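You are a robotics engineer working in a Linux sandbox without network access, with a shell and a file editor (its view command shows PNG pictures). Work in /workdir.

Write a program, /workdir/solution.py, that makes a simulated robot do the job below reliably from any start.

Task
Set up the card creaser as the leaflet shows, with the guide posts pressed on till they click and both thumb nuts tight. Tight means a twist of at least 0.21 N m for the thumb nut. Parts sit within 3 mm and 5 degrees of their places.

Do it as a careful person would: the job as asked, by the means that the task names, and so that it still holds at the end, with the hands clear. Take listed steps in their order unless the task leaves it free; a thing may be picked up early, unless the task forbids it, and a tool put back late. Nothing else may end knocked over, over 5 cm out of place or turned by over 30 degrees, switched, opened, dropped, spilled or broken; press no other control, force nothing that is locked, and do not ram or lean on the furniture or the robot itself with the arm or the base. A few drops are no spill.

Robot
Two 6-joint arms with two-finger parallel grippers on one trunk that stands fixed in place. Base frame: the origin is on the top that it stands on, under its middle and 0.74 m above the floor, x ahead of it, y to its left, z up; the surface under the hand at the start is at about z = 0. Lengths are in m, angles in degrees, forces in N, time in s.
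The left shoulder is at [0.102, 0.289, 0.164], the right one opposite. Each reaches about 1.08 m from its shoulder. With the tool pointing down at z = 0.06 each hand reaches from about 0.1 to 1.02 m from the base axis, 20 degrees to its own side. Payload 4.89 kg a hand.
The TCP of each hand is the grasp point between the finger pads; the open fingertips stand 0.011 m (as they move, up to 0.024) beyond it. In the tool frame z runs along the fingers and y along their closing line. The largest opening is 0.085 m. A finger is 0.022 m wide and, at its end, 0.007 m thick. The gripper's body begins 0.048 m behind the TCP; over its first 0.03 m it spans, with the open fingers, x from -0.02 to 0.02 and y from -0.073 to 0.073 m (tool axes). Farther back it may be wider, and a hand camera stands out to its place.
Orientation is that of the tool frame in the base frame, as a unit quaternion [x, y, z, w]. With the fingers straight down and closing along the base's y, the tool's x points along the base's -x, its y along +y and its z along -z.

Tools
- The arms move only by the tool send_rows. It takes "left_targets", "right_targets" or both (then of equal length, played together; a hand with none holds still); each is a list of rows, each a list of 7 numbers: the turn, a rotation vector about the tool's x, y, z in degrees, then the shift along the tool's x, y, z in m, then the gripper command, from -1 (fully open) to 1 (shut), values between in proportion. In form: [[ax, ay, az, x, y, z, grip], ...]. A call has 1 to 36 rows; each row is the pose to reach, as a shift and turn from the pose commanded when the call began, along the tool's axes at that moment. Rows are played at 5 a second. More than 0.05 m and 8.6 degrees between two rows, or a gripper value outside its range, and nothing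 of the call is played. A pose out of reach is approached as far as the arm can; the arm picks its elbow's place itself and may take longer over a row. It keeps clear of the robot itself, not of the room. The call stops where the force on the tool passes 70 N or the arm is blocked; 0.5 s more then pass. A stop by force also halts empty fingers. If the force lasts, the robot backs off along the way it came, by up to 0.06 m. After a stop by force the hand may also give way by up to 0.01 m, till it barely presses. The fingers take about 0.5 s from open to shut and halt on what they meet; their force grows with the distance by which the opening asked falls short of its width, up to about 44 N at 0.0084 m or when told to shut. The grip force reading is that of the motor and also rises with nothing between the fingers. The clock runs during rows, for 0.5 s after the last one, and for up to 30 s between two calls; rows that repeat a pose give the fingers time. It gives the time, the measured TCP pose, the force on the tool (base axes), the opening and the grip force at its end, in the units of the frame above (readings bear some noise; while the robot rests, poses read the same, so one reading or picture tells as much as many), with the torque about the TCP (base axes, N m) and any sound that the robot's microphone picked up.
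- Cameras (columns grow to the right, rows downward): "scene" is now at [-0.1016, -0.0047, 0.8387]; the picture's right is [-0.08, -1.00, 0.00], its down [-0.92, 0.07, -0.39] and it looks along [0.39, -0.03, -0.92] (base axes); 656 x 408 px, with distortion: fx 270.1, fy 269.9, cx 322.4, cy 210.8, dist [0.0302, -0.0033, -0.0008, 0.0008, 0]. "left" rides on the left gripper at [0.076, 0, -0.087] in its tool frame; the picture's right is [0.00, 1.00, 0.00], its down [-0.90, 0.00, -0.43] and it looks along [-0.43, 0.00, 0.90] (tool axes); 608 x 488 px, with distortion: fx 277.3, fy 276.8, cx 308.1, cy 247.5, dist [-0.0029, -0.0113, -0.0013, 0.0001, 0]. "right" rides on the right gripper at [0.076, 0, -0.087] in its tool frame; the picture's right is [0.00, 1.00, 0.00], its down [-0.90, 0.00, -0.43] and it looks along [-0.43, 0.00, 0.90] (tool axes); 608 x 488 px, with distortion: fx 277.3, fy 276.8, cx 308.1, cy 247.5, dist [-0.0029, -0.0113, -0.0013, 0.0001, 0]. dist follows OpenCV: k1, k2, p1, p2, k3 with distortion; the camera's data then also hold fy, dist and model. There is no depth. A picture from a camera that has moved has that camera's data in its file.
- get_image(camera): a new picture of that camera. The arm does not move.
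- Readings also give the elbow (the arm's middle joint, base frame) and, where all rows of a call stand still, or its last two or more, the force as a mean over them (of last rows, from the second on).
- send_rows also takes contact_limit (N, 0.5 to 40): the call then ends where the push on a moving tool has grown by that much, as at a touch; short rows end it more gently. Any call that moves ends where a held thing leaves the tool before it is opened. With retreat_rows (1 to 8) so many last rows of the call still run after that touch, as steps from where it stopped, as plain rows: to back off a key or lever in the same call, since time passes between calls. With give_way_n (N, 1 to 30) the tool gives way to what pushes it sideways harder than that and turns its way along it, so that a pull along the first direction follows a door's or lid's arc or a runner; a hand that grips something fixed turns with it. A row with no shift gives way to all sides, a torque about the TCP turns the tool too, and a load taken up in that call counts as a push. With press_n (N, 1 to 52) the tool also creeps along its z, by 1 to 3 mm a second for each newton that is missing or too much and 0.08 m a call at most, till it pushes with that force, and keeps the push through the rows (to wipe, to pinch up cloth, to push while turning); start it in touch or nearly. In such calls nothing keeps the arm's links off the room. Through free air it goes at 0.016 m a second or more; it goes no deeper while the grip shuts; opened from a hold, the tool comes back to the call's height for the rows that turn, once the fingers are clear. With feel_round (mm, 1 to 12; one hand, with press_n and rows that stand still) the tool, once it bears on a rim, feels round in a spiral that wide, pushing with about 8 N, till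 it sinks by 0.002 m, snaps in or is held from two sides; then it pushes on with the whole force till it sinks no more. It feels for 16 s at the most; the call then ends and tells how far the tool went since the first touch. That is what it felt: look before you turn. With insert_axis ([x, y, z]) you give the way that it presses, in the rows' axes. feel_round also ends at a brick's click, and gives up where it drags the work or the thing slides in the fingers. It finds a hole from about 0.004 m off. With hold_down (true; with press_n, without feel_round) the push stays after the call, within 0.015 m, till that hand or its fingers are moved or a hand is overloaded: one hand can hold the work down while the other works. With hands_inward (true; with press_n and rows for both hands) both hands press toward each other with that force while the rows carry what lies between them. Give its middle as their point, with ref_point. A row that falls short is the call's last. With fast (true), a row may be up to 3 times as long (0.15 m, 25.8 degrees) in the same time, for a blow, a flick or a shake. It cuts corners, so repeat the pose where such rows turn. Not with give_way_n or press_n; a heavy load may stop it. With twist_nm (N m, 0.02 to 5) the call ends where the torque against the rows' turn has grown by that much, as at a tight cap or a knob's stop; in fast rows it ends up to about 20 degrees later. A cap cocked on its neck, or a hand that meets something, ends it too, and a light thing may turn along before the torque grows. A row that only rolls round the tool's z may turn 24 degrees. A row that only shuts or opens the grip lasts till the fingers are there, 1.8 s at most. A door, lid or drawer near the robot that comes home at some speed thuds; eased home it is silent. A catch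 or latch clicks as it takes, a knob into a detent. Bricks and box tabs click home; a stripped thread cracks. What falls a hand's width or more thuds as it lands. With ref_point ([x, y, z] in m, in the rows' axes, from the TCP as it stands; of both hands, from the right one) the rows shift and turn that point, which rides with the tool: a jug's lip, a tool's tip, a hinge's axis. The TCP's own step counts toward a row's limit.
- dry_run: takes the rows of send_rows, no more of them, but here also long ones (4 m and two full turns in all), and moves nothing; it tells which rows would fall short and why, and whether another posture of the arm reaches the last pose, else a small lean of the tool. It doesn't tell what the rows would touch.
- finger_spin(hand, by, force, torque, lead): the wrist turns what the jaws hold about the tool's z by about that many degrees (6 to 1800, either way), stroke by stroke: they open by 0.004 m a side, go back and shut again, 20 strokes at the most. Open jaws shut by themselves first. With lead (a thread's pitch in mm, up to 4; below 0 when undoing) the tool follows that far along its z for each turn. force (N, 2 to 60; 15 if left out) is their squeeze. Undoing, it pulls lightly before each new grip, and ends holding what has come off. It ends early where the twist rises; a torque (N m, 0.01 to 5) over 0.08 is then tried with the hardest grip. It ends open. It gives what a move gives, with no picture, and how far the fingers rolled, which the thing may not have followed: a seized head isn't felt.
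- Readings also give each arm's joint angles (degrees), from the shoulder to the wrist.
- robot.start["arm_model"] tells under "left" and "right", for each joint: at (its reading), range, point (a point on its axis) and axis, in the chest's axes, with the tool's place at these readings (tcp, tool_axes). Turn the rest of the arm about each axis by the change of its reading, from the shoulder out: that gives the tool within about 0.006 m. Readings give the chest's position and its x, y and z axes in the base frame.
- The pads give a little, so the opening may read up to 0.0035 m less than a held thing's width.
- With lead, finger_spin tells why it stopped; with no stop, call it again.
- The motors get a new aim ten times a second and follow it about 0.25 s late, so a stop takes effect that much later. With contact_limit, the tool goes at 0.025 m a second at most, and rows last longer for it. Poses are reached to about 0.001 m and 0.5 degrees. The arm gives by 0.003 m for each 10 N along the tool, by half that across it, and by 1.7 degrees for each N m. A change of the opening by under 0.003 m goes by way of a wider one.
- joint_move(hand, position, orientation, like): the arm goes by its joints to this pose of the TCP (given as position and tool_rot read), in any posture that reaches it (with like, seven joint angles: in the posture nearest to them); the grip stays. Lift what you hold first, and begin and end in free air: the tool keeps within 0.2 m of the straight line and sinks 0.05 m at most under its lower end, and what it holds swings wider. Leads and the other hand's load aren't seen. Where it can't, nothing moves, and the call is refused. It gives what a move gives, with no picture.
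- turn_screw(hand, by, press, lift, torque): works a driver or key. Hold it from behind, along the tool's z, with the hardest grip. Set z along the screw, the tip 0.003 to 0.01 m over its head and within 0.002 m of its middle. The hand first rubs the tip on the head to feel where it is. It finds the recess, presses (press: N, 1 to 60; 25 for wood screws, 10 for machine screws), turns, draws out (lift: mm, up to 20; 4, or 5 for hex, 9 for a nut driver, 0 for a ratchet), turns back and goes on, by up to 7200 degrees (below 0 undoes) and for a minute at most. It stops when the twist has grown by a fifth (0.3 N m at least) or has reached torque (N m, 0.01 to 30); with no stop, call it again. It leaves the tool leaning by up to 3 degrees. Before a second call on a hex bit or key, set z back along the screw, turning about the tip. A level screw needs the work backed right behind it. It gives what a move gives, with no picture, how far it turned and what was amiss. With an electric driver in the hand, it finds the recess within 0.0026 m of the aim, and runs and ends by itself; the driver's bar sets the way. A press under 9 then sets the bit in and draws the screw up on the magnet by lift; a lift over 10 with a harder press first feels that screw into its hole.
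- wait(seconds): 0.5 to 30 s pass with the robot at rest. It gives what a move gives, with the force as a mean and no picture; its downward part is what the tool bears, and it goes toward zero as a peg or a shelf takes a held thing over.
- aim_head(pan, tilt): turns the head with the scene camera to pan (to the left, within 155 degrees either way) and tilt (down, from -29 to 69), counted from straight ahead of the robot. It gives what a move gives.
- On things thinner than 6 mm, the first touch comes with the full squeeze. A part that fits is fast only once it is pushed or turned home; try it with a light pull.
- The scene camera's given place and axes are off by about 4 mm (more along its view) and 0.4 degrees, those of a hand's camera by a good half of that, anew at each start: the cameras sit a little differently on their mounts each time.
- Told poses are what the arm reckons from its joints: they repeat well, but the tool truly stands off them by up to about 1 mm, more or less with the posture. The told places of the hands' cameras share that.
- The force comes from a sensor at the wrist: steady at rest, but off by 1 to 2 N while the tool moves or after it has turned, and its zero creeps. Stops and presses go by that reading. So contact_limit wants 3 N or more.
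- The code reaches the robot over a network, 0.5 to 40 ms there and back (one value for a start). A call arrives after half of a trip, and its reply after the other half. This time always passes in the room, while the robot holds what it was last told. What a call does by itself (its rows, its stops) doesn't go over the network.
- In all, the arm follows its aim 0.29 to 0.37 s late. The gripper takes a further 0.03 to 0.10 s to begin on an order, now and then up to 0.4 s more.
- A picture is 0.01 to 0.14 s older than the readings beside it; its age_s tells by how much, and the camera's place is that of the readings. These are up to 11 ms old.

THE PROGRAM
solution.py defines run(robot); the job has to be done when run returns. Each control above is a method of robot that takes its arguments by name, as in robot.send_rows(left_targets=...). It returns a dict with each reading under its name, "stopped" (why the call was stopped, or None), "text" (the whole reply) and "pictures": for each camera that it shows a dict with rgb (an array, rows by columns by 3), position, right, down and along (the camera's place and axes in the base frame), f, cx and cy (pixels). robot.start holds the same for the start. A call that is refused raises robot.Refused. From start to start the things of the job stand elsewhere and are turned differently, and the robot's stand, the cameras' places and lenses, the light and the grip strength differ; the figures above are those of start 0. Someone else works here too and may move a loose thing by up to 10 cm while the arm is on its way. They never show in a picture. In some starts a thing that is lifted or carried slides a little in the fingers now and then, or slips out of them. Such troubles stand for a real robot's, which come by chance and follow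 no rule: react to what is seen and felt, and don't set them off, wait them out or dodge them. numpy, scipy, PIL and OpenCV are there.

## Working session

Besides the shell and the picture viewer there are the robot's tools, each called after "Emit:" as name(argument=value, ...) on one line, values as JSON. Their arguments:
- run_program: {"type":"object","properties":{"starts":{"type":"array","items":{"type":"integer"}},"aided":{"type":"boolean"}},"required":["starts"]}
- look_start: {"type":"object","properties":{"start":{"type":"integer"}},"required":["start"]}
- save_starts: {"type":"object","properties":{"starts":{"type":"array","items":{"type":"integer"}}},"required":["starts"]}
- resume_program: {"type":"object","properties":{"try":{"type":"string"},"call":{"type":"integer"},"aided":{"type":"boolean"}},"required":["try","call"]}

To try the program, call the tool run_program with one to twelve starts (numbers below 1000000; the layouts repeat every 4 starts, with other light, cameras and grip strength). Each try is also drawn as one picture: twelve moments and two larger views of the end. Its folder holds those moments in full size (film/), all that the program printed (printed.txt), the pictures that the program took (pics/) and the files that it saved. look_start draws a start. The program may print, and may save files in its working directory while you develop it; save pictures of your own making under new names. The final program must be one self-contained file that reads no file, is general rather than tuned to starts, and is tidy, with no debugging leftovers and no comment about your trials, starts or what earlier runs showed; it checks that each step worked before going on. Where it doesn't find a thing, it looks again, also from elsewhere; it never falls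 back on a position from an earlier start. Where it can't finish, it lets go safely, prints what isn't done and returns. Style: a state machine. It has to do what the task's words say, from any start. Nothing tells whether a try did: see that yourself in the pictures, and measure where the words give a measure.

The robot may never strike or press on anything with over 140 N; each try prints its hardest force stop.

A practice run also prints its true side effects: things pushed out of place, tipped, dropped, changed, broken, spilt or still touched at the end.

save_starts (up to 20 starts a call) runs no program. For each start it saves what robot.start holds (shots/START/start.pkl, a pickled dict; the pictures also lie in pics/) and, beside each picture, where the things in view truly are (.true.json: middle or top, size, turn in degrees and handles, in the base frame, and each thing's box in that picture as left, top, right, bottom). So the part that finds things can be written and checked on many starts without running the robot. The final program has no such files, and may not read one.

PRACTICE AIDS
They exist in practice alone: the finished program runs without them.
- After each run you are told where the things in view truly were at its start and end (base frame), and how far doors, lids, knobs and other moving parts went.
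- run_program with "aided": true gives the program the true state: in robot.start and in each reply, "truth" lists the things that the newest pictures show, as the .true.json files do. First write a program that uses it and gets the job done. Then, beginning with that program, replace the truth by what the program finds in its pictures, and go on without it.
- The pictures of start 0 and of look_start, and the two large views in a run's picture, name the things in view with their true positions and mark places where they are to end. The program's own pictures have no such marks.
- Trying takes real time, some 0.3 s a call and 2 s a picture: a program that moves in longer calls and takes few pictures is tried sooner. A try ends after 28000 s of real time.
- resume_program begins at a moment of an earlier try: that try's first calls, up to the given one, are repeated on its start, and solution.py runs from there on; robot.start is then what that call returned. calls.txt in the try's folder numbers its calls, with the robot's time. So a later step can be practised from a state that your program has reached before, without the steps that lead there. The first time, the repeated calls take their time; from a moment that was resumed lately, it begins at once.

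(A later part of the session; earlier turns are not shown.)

Emit:
run_program(starts=[0], aided=true)

```text
start 0: the program ran to its end; ended at 39 s after 37 calls; force stops 0; side effects: none; picture: runs/003_start0/film.png
truly, at the start (base frame, m): red spacer middle [0.313, 0.21, 0.019], turned -97.0 degrees; ridged wheel middle [0.114, 0.239, 0.007], turned -68.0 degrees; blue spacer middle [0.338, 0.328, 0.034], turned -90.0 degrees; ridged wheel middle [0.276, 0.272, 0.007], turned -84.0 degrees; yellow spacer middle [0.361, 0.061, 0.009], turned -104.0 degrees; red spacer middle [0.084, -0.046, 0.019], turned -122.0 degrees; grooved wheel middle [0.068, -0.119, 0.007], turned -103.0 degrees; blue spacer middle [0.301, -0.308, 0.034], turned -114.0 degrees; grooved wheel middle [0.216, -0.203, 0.007], turned -121.0 degrees; yellow spacer middle [0.295, -0.111, 0.009], turned -122.0 degrees; card guide middle [0.44, 0.124, 0.023], turned -105.0 degrees; bridge bar middle [0.424, -0.14, 0.006], turned -115.0 degrees; guide post middle [0.199, 0.246, 0.024], turned -89.0 degrees; guide post middle [0.343, -0.232, 0.024], turned -93.0 degrees; thumb nut middle [0.12, -0.213, 0.009], turned -70.0 degrees; leaflet middle [0.646, -0.035, 0.133], turned -93.0 degrees
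truly, at the end (base frame, m): red spacer middle [0.313, 0.21, 0.019], turned -97.0 degrees; ridged wheel middle [0.114, 0.239, 0.007], turned -68.0 degrees; blue spacer middle [0.338, 0.328, 0.034], turned -90.0 degrees; ridged wheel middle [0.276, 0.272, 0.007], turned -84.0 degrees; yellow spacer middle [0.361, 0.061, 0.009], turned -104.0 degrees; red spacer middle [0.084, -0.046, 0.019], turned -122.0 degrees; grooved wheel middle [0.068, -0.119, 0.007], turned -103.0 degrees; blue spacer middle [0.301, -0.308, 0.034], turned -114.0 degrees; grooved wheel middle [0.216, -0.203, 0.007], turned -121.0 degrees; yellow spacer middle [0.295, -0.111, 0.009], turned -122.0 degrees; card guide middle [0.44, 0.124, 0.023], turned -105.0 degrees; bridge bar middle [0.424, -0.14, 0.006], turned -115.0 degrees; guide post middle [0.199, 0.246, 0.024], turned -89.0 degrees; thumb nut middle [0.19, 0.333, 0.009], turned -66.0 degrees; guide post middle [0.343, -0.232, 0.024], turned -93.0 degrees; thumb nut middle [0.12, -0.213, 0.009], turned -70.0 degrees
ints allow a turn about the tool's z of", 'chest position', 'chest axes', 'head pan, tilt', 'truth', 'pictures']) dict_keys([])
{'stopped': None, 'text': 'every row is in reach', 'every row is in reach': '', 'truth': [{'name': 'red spacer', 'centre': [0.313, 0.21, 0.019], 'size': [0.028, 0.028, 0.037], 'yaw': -97.0, 'tilt': 0, 'foot_top_z': [0.0, 0.037]}, {'name': 'ridged wheel', 'centre': [0.114, 0.239, 0.007], 'size': [0.05, 0.05, 0.014], 'yaw': -68.0, 'tilt': 0, 'foot_top_z': [0.0, 0.014]}, {'name': 'blue spacer', 'centre': [0.338, 0.328, 0.034], 'size': [0.028, 0.028, 0.068], 'yaw': -90.0, 'tilt': 0, 'foot_top_z': [0.0, 0.068]}, {'name': 'ridged wheel', 'centre': [0.276, 0.272, 0.007], 'size': [0.05, 0.05, 0.014], 'yaw':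 -84.0, 'tilt': 0, 'foot_top_z': [0.0, 0.014]}, {'name': 'yellow spacer', 'centre': [0.361, 0.061, 0.009], 'size': [0.028, 0.028, 0.018], 'yaw': -104.0, 'tilt': 0, 'foot_top_z': [0.0, 0.018]}, {'name': 'red spacer', 'centre': [0.084, -0.046, 0.019], 'size': [0.028, 0.028, 0.037], 'yaw': -122.0, 'tilt': 0, 'foot_top_z': [0.0, 0.037]}, {'name': 'grooved wheel', 'centre': [0.068, -0.119, 0.007], 'size': [0.05, 0.05, 0.014], 'yaw': -103.0, 'tilt': 0, 'foot_top_z': [0.0, 0.014]}, {'name': 'blue spacer', 'centre': [0.301, -0.308, 0.034], 'size': [0.028, 0.028, 0.068], 'yaw': -114.0, 'tilt': 0, 'foot_top_z': [0.0, 0.068]}, {'name': 'grooved wheel', 'centre': [0.216, -0.203, 0.007], 'size': [0.05, 0.05, 0.014], 'yaw': -121.0, 'tilt': 0, 'foot_top_z': [0.0, 0.014]}, {'name': 'yellow spacer', 'centre': [0.295, -0.111, 0.009], 'size': [0.028, 0.028, 0.018], 'yaw': -122.0, 'tilt': 0, 'foot_top_z': [0.0, 0.018]}, {'name': 'card guide', 'centre': [0.44, 0.124, 0.023], 'size': [0.056, 0.024, 0.045], 'yaw': -105.0, 'tilt': 0, 'foot_top_z': [0.0, 0.045]}, {'name': 'bridge bar', 'centre': [0.424, -0.14, 0.006], 'size': [0.1, 0.028, 0.012], 'yaw': -115.0, 'tilt': 0, 'foot_top_z': [0.0, 0.012]}, {'name': 'guide post', 'centre': [0.199, 0.246, 0.024], 'size': [0.02, 0.02, 0.048], 'yaw': -89.0, 'tilt': 0, 'foot_top_z': [0.0, 0.048]}, {'name': 'thumb nut', 'centre': [0.19, 0.333, 0.009], 'size': [0.03, 0.03, 0.017], 'yaw': -66.0, 'tilt': 0, 'foot_top_z': [0.0, 0.017]}, {'name': 'guide post', 'centre': [0.343, -0.232, 0.024], 'size': [0.02, 0.02, 0.048], 'yaw': -93.0, 'tilt': 0, 'foot_top_z': [0.0, 0.048]}, {'name': 'thumb nut', 'centre': [0.12, -0.213, 0.009], 'size': [0.03, 0.03, 0.017], 'yaw': -70.0, 'tilt': 0, 'foot_top_z': [0.0, 0.017]}], 'pictures': {}}
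```

```bash
cd /workdir; ls runs/003_start0 runs/003_start0/pics; head -c 3500 runs/003_start0/printed.txt; cat runs/003_start0/calls.txt | head -20
```

```text
runs/003_start0:
calls.txt
film
film.png
pics
printed.txt
solution.py

runs/003_start0/pics:
000_left.json
000_left.png
000_right.json
000_right.png
000_scene.json
000_scene.png
003_right.json
003_right.png
005_right.json
005_right.png
008_right.json
008_right.png
010_right.json
010_right.png
012_right.json
012_right.png
015_right.json
015_right.png
017_right.json
017_right.png
019_right.json
019_right.png
022_right.json
022_right.png
024_right.json
024_right.png
026_right.json
026_right.png
029_right.json
029_right.png
031_right.json
031_right.png
035_right.json
035_right.png
037_right.json
037_right.png
040_right.json
040_right.png
042_right.json
042_right.png
time_s: 2.9
left_position: [0.6055, 0.4527, 0.3269]
left_tool_rot: [0.0, 1.0, 0.0, 0.0]
left_ft_force: [-0.1, -0.2, 0.1]
left_mean force: [-0.14, 0.03, 0.16]
left_ft_torque: [0.02, -0.02, -0.01]
left_grip_width: 0.0852
left_grip_force: 0.0
left_joint angles: [-17.6, 5.2, 0.0, 87.5, 92.6, 90.0, -17.7]
left_elbow: [0.099, 0.4248, 0.5869]
right_position: [0.5118, -0.0281, 0.2688]
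right_tool_rot: [0.024, 0.969, -0.007, 0.244]
right_ft_force: [-0.4, -0.4, 0.5]
right_mean force: [0.18, 0.03, 0.37]
right_ft_torque: [-0.01, -0.02, 0.0]
right_grip_width: 0.0852
right_grip_force: 0.0
right_joint angles: [34.9, 6.4, 0.0, 105.1, 134.5, 106.9, 34.2]
right_elbow: [0.095, -0.387, 0.5859]
right joints allow a turn about the tool's z of: [140.0, -210.0]
chest position: [0.0001, -0.0001, 0.164]
chest axes: [[1.0, 0.0, 0.0], [0.0, 1.0, 0.0], [0.0, 0.0, 1.0]]
head pan, tilt: [-4.6, 67.0]
dict_keys(['stopped', 'text', 'time_s', 'left_position', 'left_tool_rot', 'left_ft_force', 'left_mean force', 'left_ft_torque', 'left_grip_width', 'left_grip_force', 'left_joint angles', 'left_elbow', 'right_position', 'right_tool_rot', 'right_ft_force', 'right_mean force', 'right_ft_torque', 'right_grip_width', 'right_grip_force', 'right_joint angles', 'right_elbow', "right joints allow a turn about the tool's z of", 'chest position', 'chest axes', 'head pan, tilt', 'truth', 'pictures']) dict_keys([])
taken dict_keys(['stopped', 'text', 'taken', 'truth', 'pictures'])
time_s: 5.0
left_position: [0.6056, 0.4529, 0.327]
left_tool_rot: [0.0, 1.0, 0.0, 0.0]
left_ft_force: [0.0, 0.2, 0.2]
left_mean force: [-0.12, 0.1, 0.2]
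left_ft_torque: [-0.02, -0.01, -0.01]
left_grip_width: 0.0852
left_grip_force: 0.0
left_joint angles: [-17.6, 5.2, 0.0, 87.5, 92.6, 90.0, -17.7]
left_elbow: [0.099, 0.4248, 0.5869]
right_position: [0.669, 0.1161, 0.2456]
right_tool_rot: [0.024, 0.969, -0.007, 0.244]
right_ft_force: [-0.3, 0.6, 0.2]
right_mean force: [0.23, 1.0, 0.34]
right_ft_torque: [-0.14, -0.07, -0.08]
right_grip_width: 0.0852
right_grip_force: 0.1
right_joint angles: [37.1, 35.6, 0.0, 67.6, 125.5, 107.8, 36.4]
right_elbow: [0.2532, -0.2649, 0.51]
right joints allow a turn about the tool's z of: [130.0, -210.0]
chest position: [0.0001, -0.0001, 0.164]
chest axes: [[1.0, 0.0, 0.0], [0.0, 1.0, 0.0], [0.0, 0.0, 1.0]]
head pan, tilt: [-4.6, 67.0]
dict_keys(['stopped', 'text', 'time_s', 'left_position', 'left_tool_rot', 'left_ft_force', 'left_mean force', 'left_ft_torque', 'left_grip_width', 'left_grip_force', 'left_joint angles', 'left_elbow', 'right_position', 'right_tool_rot', 'right_ft_force', 'right_mean force', 'right_ft_torque', 'right_grip_width', 'right_grip_force', 'right_joint angles', 'right_elbow', "right joints allow a turn about the tool's z of", 'chest position', 'chest axes', 'head pan, tilt', 'truth', 'pictures']) dict_keys([])
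time_s: 6.6
left_position: [0.6056, 0.453, 0.3268]
left_tool_rot: [0.0, 1.0, 0.0, 0.0]
left_ft_force: [0.1, 0.2, 0.1]
left_mean force: [0.0, 0.23, 0.08]
left_ft_torque: [-0.03, 0.01, 0.0]
left_grip_width: 0.0852
left_grip_force: 0.0
left_joint angles: [-17.7, 5.2, 0.0, 87.5, 92.6, 90.0, -17.7]
left_elbow: [0.099, 0.4248, 0.5869]
right_position: [0.6643, 0.0165, 0.2459]
right_tool_rot: [0.024, 0.969, -0.007, 0.244]
right_ft_force: [0.1, -0.1, 0.6]
right_mean force: [-0.17, -0.26, 0.35]
right_ft_torque: [-0.04, 0.05, -0.02]
right_grip_width: 0.0852
right_grip_force: 0.1
right_joint angles: [30.4, 25.8, 0.0, 83.4, 133.4, 105.1, 29.9]
right_elbow: [0.2158, 1 1.1 s send_rows
2 2.9 s send_rows
3 2.9 s get_image
4 5.0 s send_rows
5 5.0 s get_image
6 6.6 s send_rows
7 6.7 s get_image
8 8.3 s send_rows
9 8.3 s get_image
10 10.0 s send_rows
11 10.0 s get_image
12 12.4 s send_rows
13 12.5 s get_image
14 14.1 s send_rows
15 14.1 s get_image
16 15.8 s send_rows
17 15.8 s get_image
18 17.4 s send_rows
19 17.5 s get_image
20 19.9 s send_rows
```

View /workdir/runs/003_start0/film.png

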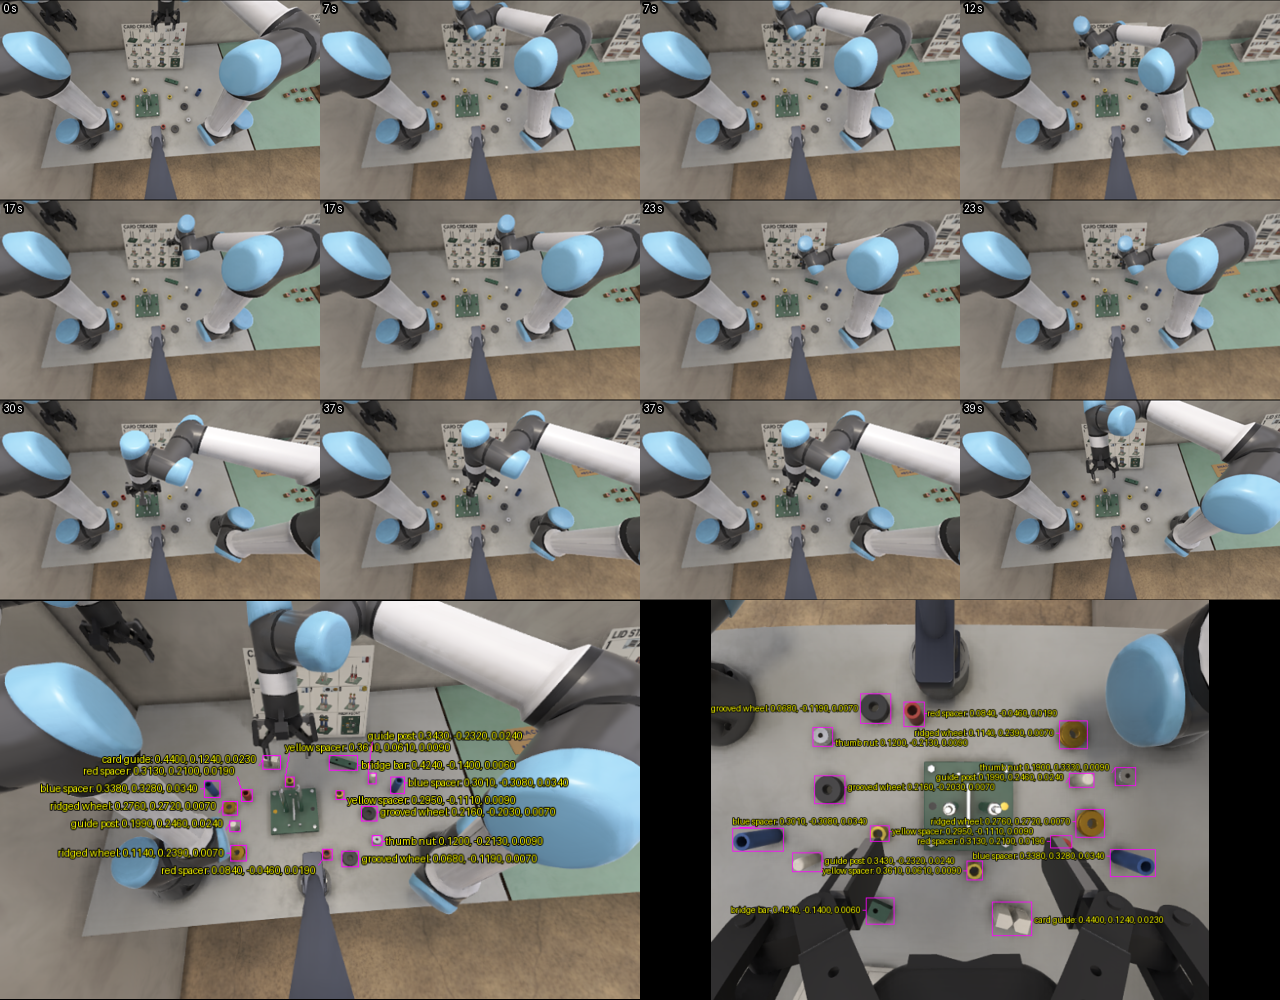

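```bash
cd /workdir; python3 -c "
import cv2,numpy as np,glob
fs=sorted(glob.glob('runs/003_start0/pics/*_right.png'))[1:]
im=cv2.imread(fs[0])[::-1,::-1]
cv2.imwrite('v/a.png',cv2.resize(im,None,fx=2.5,fy=2.5,interpolation=cv2.INTER_CUBIC))
for r in range(3):
    ims=[cv2.resize(cv2.imread(f)[::-1,::-1][150:460,150:450],None,fx=3,fy=3,interpolation=cv2.INTER_CUBIC) for f in fs[1+4*r:5+4*r]]
    cv2.imwrite(f'v/r{r}.png',np.vstack([np.hstack(ims[:2]),np.hstack(ims[2:])]))
"
```

```text
(no output)
```

View /workdir/v/a.png

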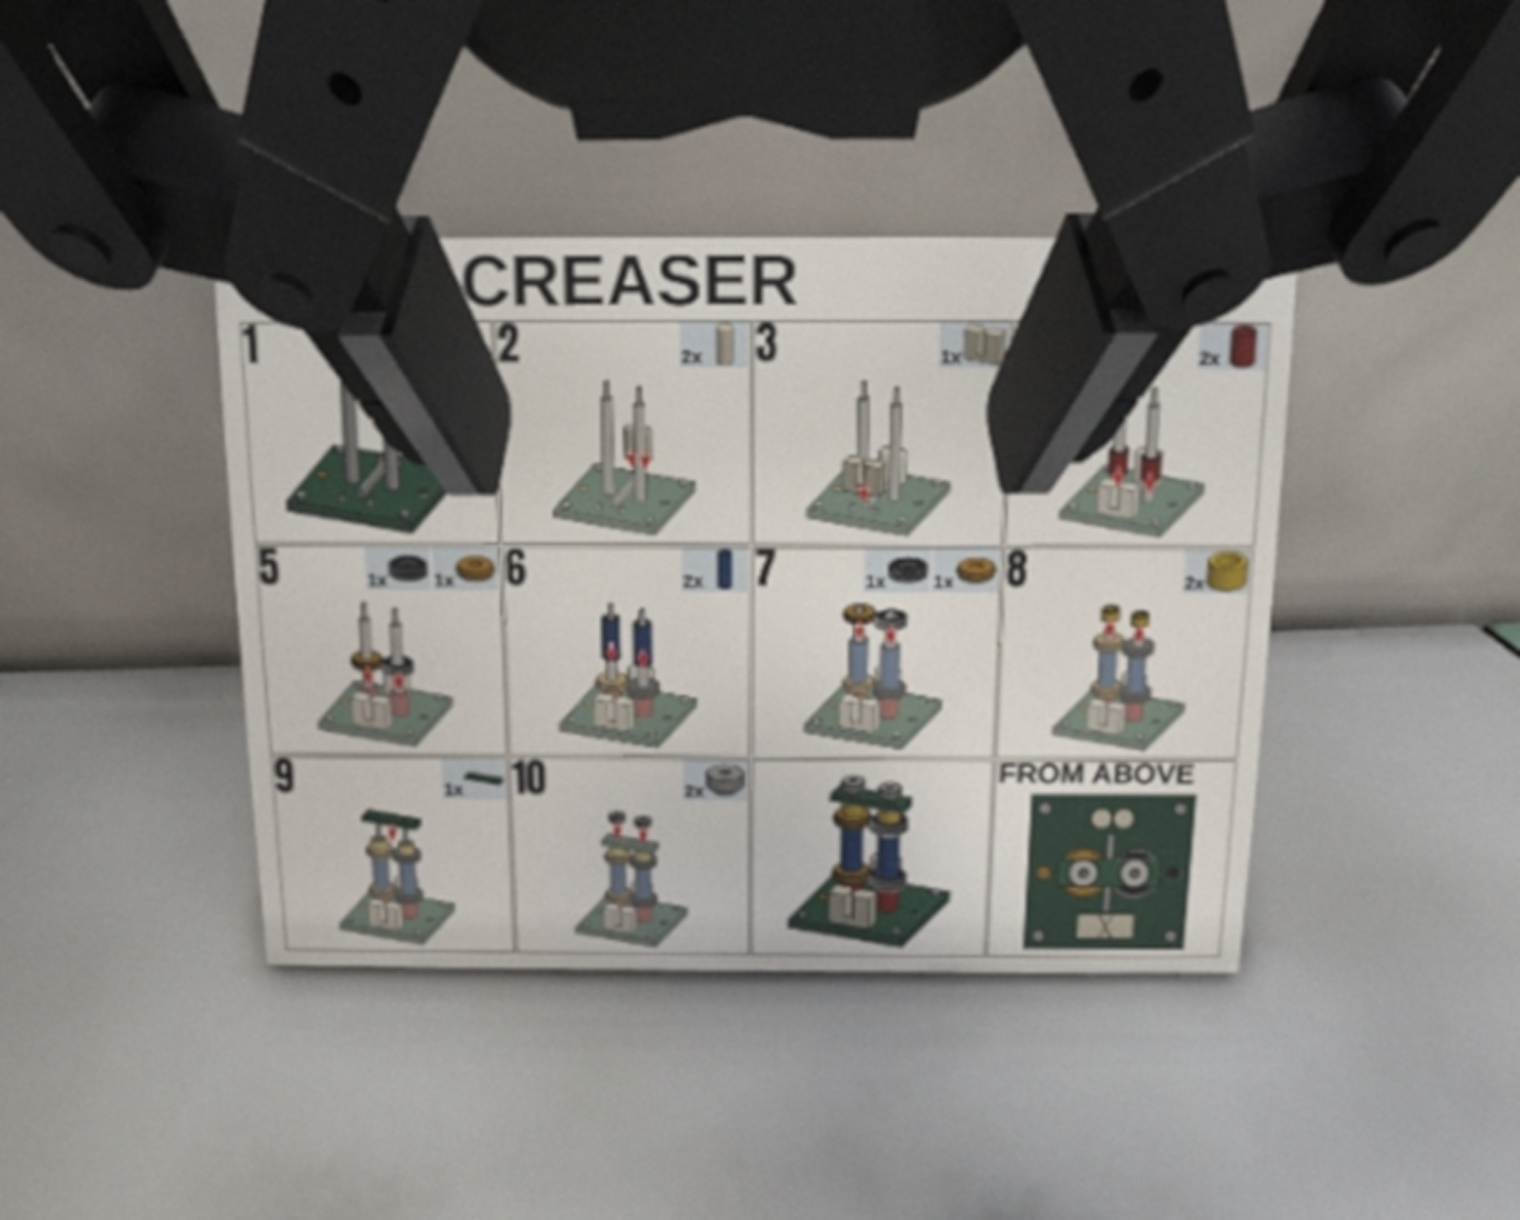

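View /workdir/v/r0.png

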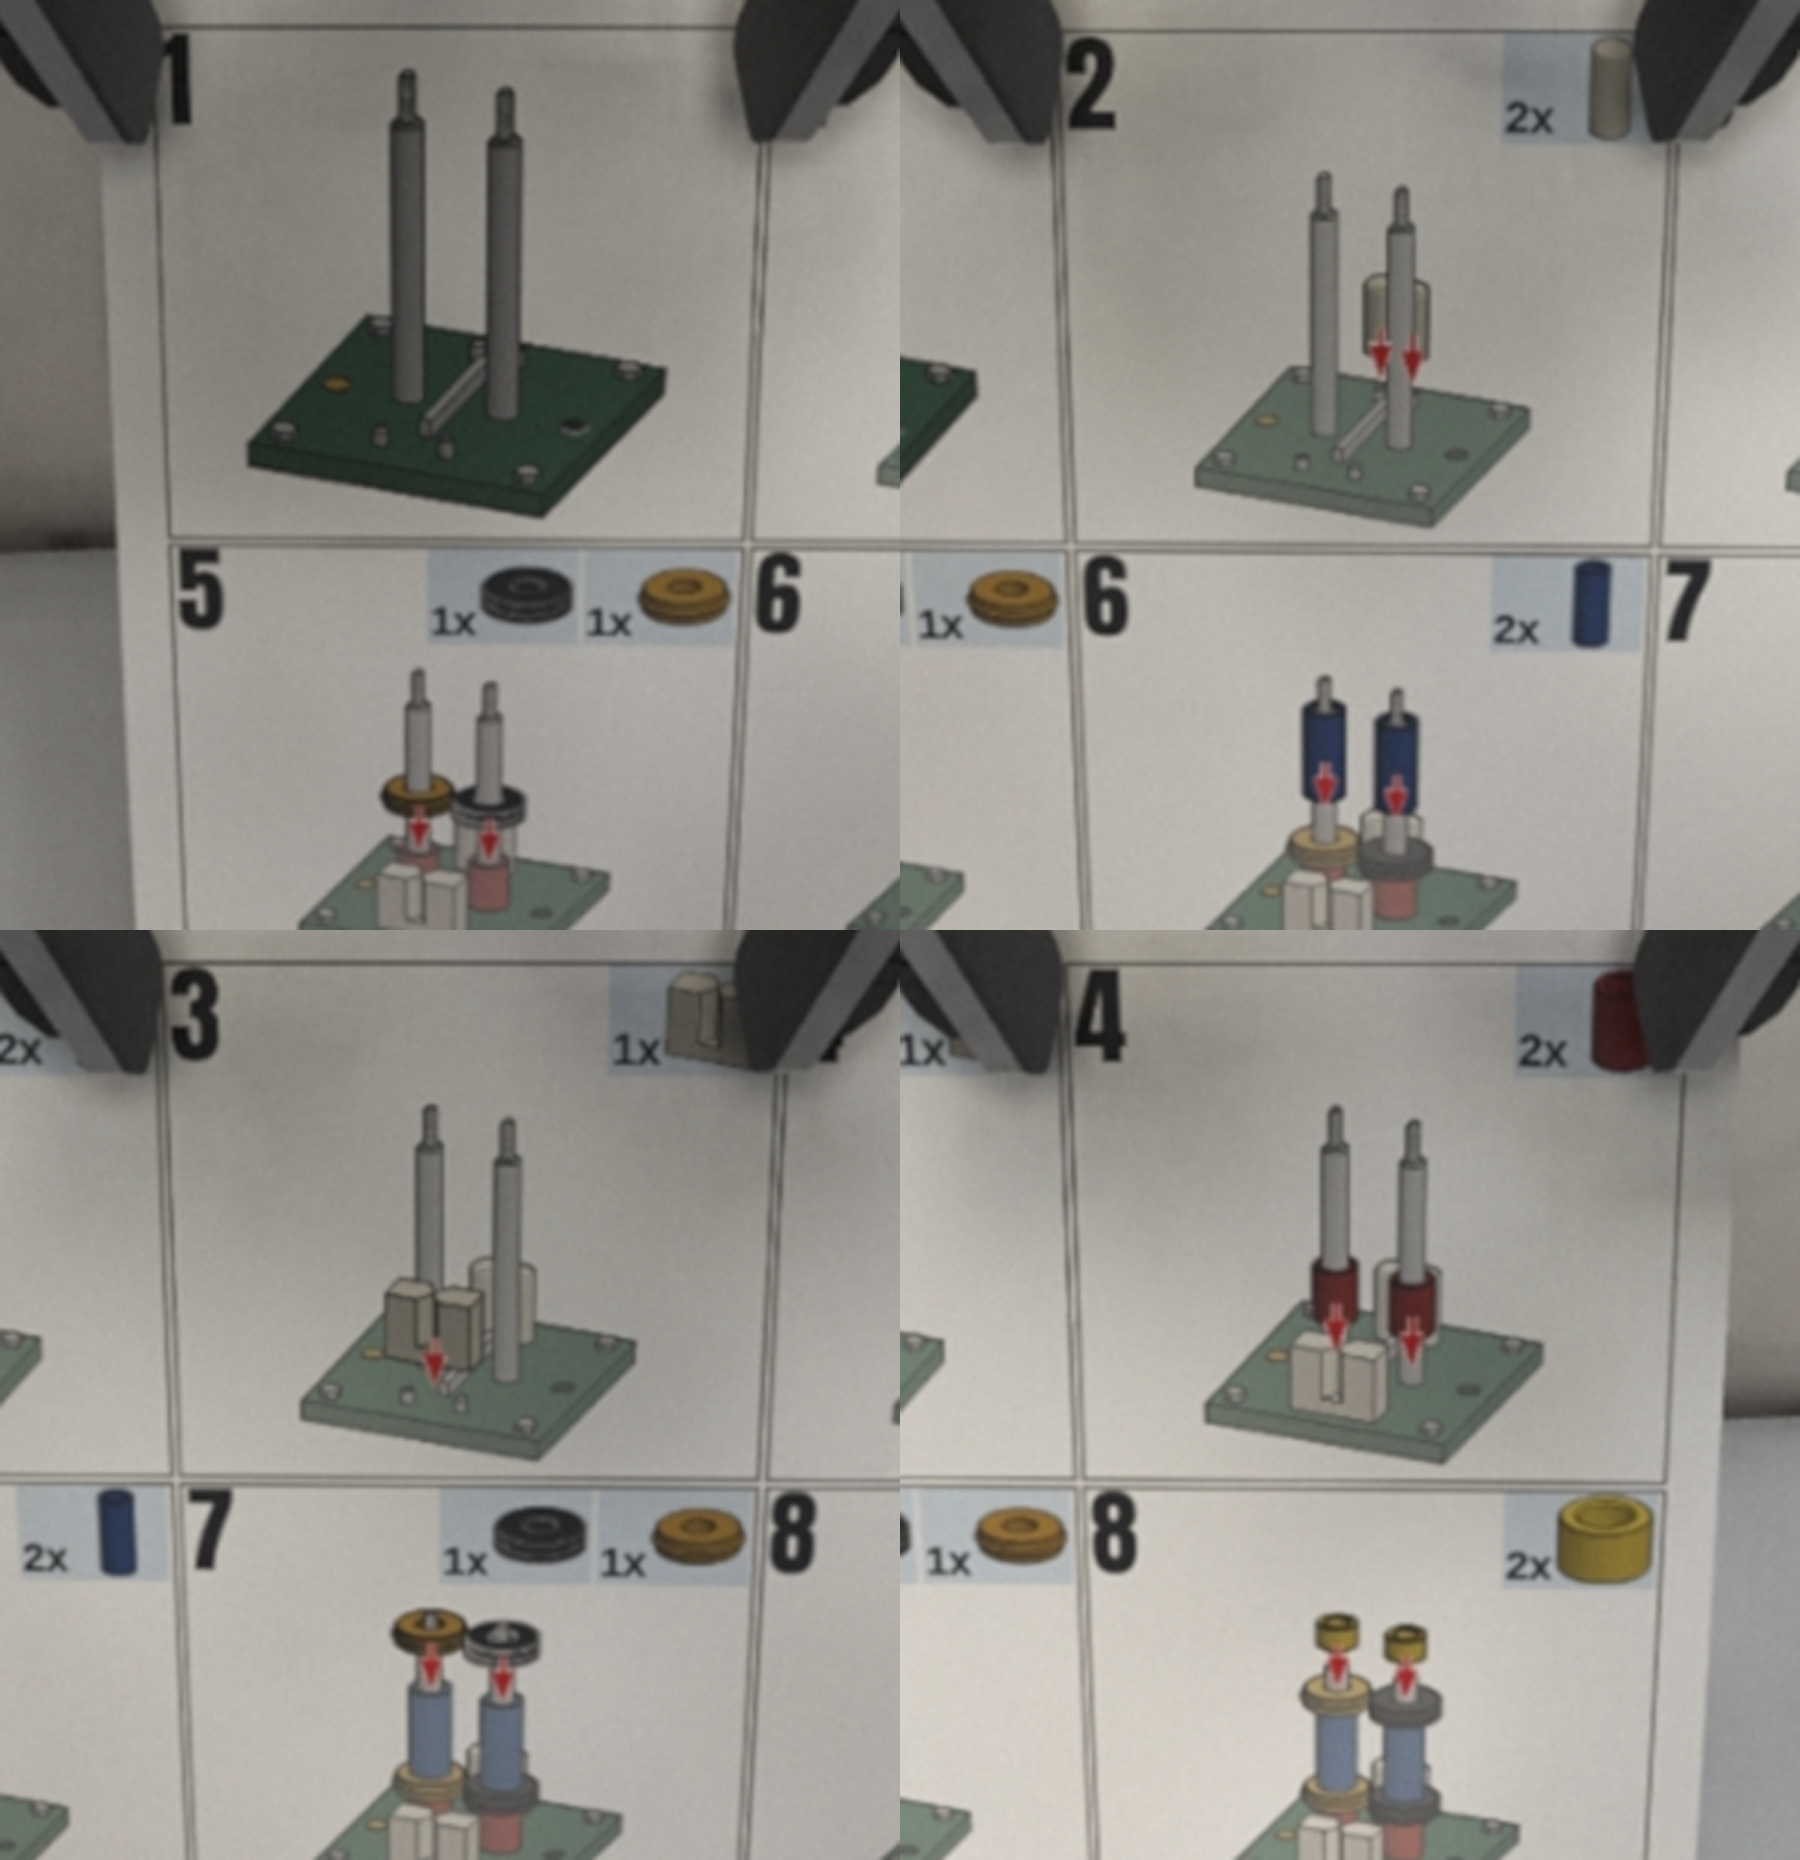

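View /workdir/v/r1.png

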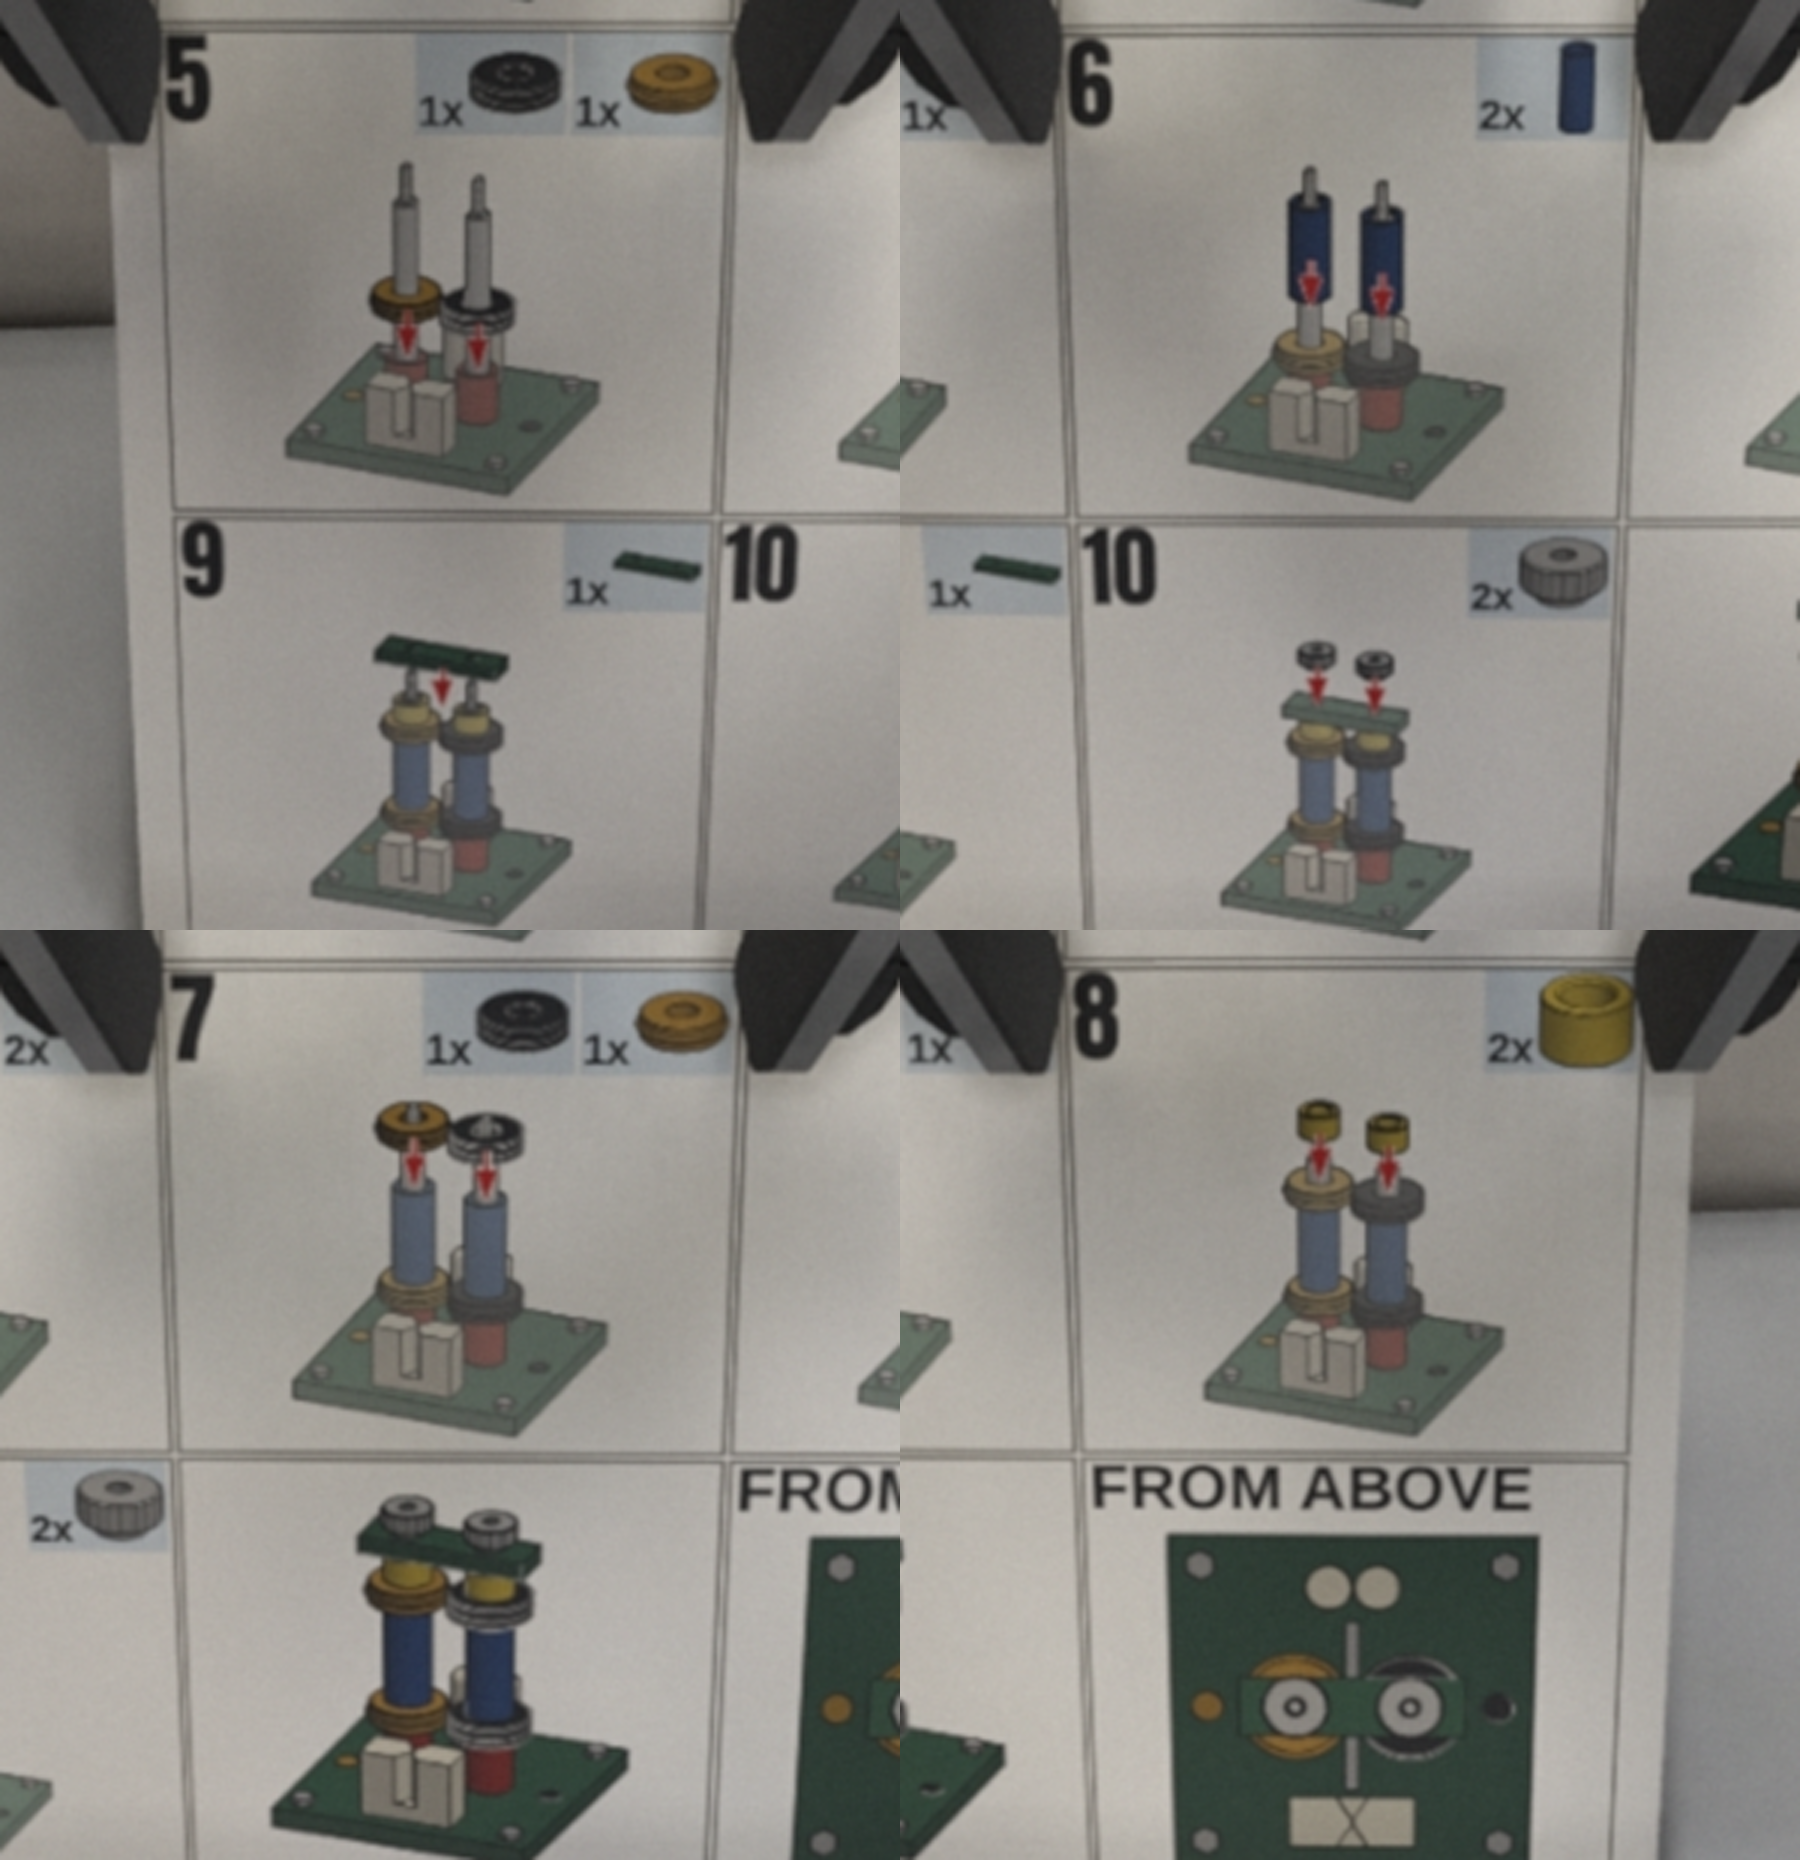

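View /workdir/v/r2.png

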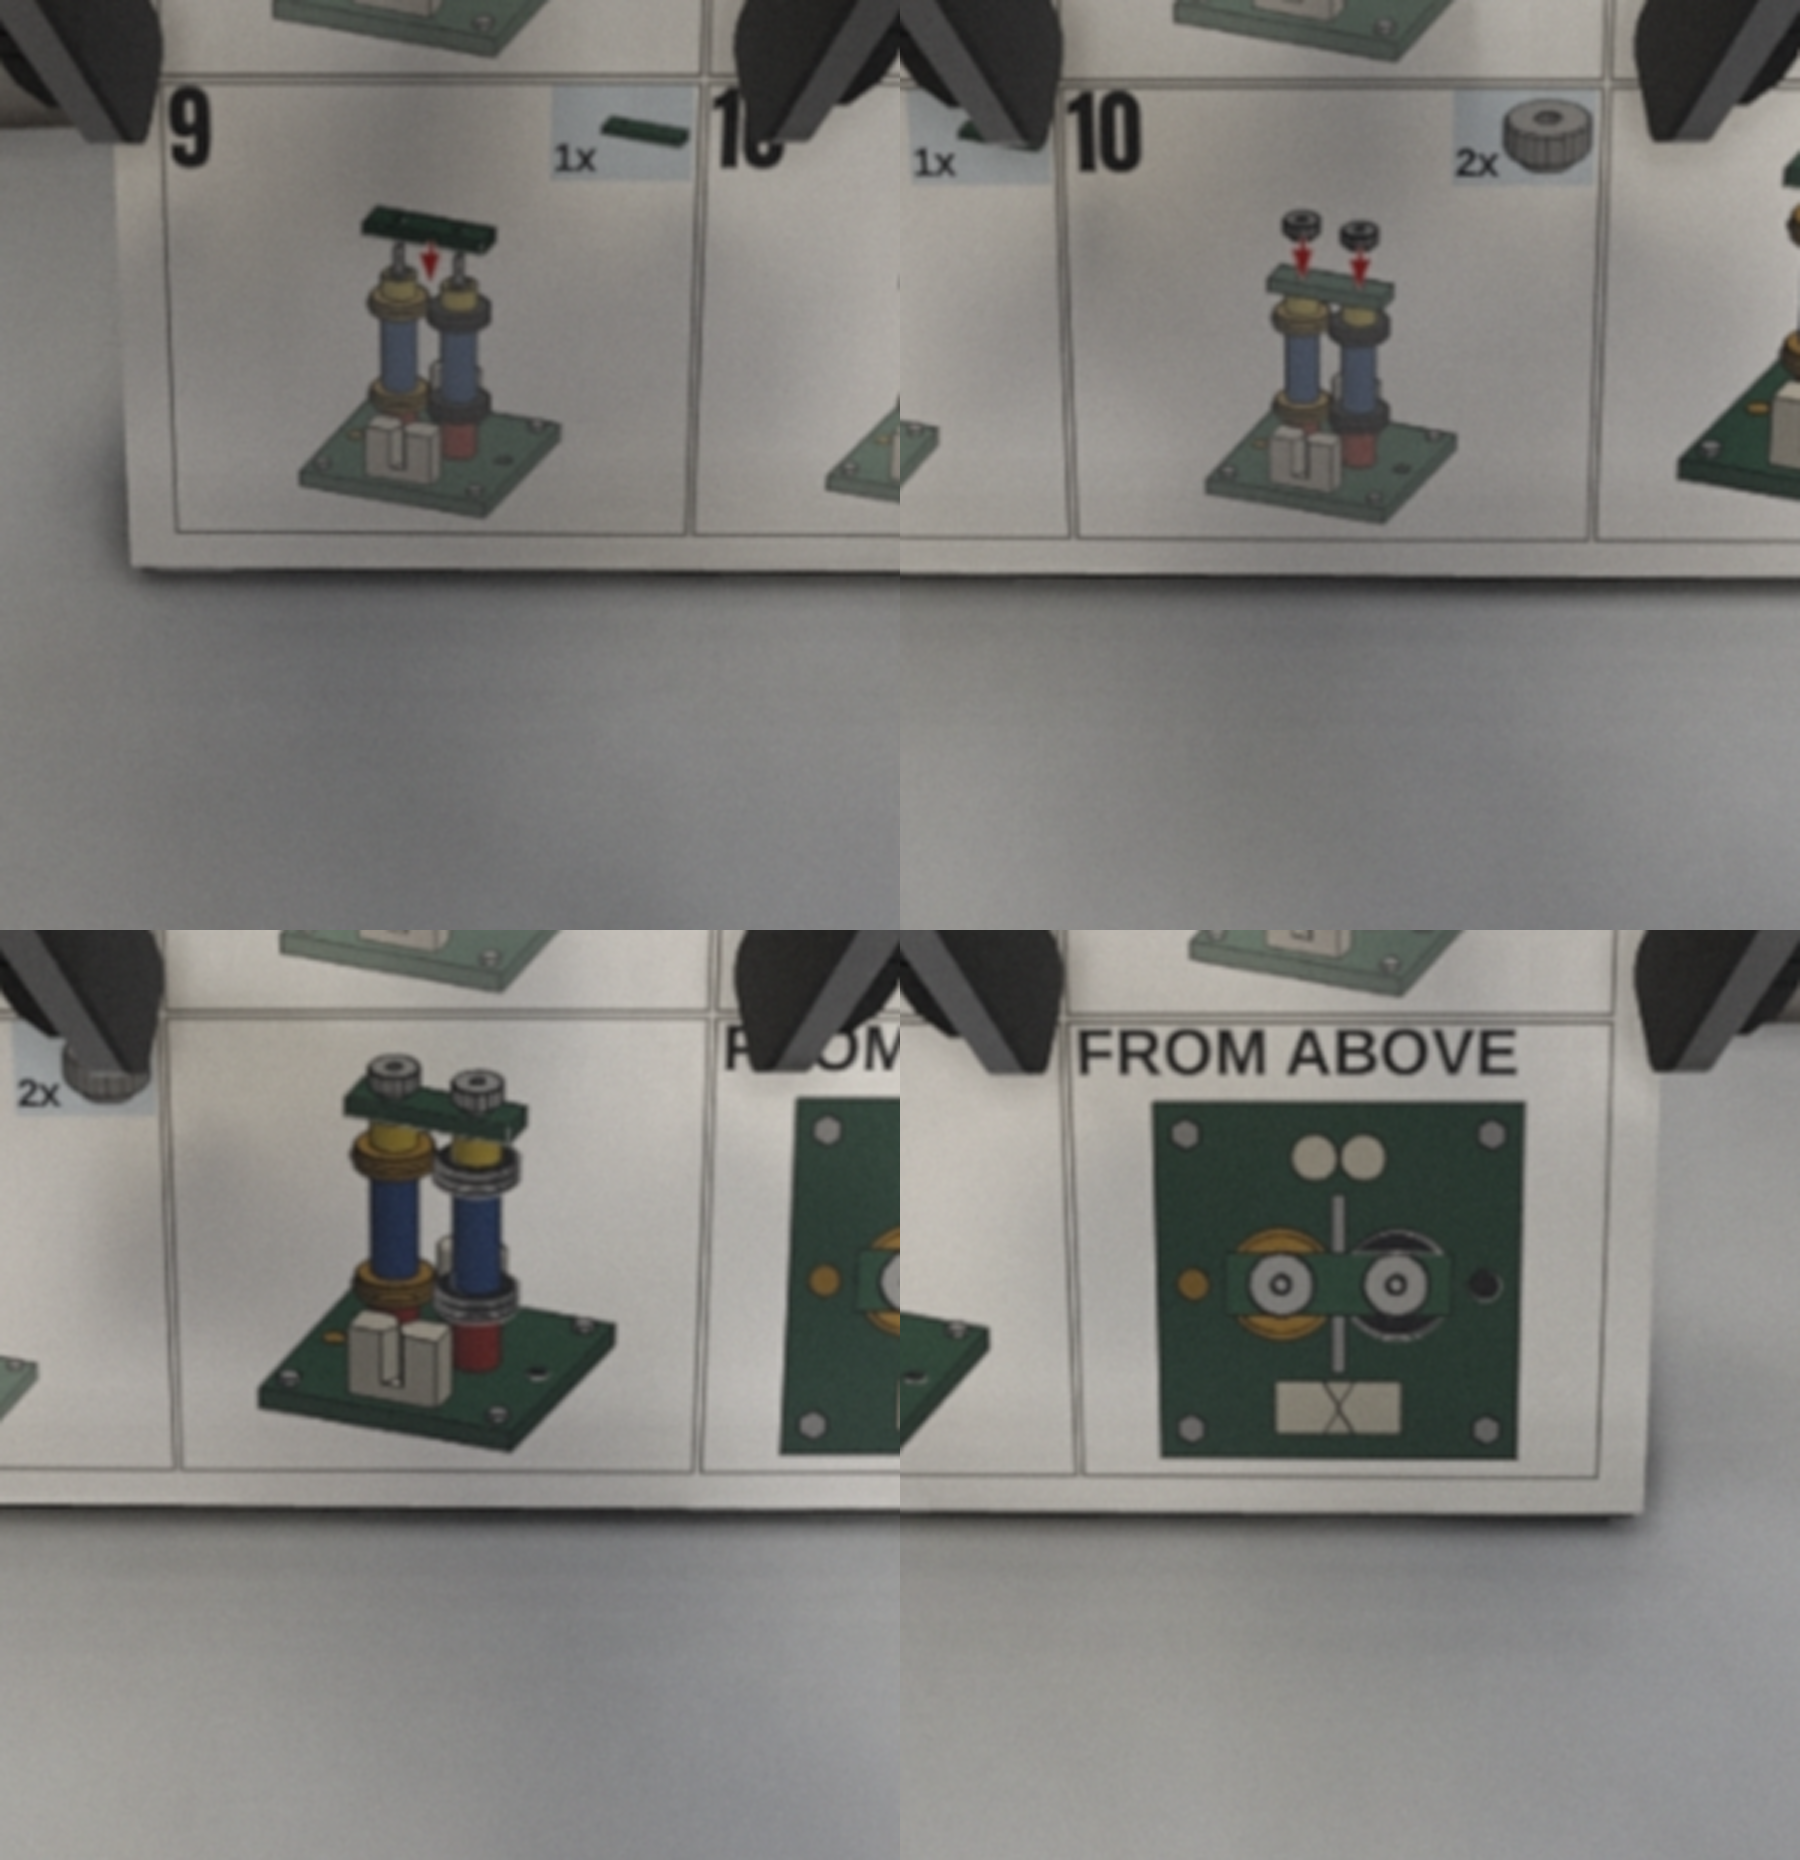

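```bash
cd /workdir; python3 -c "
import cv2,numpy as np,glob
fs=sorted(glob.glob('runs/003_start0/pics/*_right.png'))[-4:]
print(fs)
ims=[cv2.resize(cv2.imread(f)[::-1,::-1][120:450,140:470],None,fx=2.6,fy=2.6,interpolation=cv2.INTER_CUBIC) for f in fs]
cv2.imwrite(f'v/a.png',np.vstack([np.hstack(ims[:2]),np.hstack(ims[2:])]))
"; grep -n "joint angles\|allow\|STOP\|right_position" runs/003_start0/printed.txt | grep -v dict_keys | grep right | tail -12
```

```text
['runs/003_start0/pics/035_right.png', 'runs/003_start0/pics/037_right.png', 'runs/003_start0/pics/040_right.png', 'runs/003_start0/pics/042_right.png']
324:right_position: [0.173, 0.0395, 0.3103]
331:right_joint angles: [59.7, -5.0, 0.0, 100.1, 95.2, 89.9, 59.7]
333:right joints allow a turn about the tool's z of: [110.0, -230.0]
348:right_position: [0.2061, 0.0973, 0.3108]
355:right_joint angles: [59.7, 4.2, 0.0, 90.9, 94.8, 90.0, 119.6]
357:right joints allow a turn about the tool's z of: [50.0, -290.0]
372:right_position: [0.2062, -0.0174, 0.3105]
379:right_joint angles: [51.8, -11.2, 0.0, 105.3, 93.8, 90.0, -8.2]
381:right joints allow a turn about the tool's z of: [180.0, -160.0]
396:right_position: [0.2678, 0.0402, 0.3087]
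403:right_joint angles: [42.1, 7.2, 0.0, 86.4, 74.5, 73.7, 39.0]
405:right joints allow a turn about the tool's z of: [130.0, -210.0]
```

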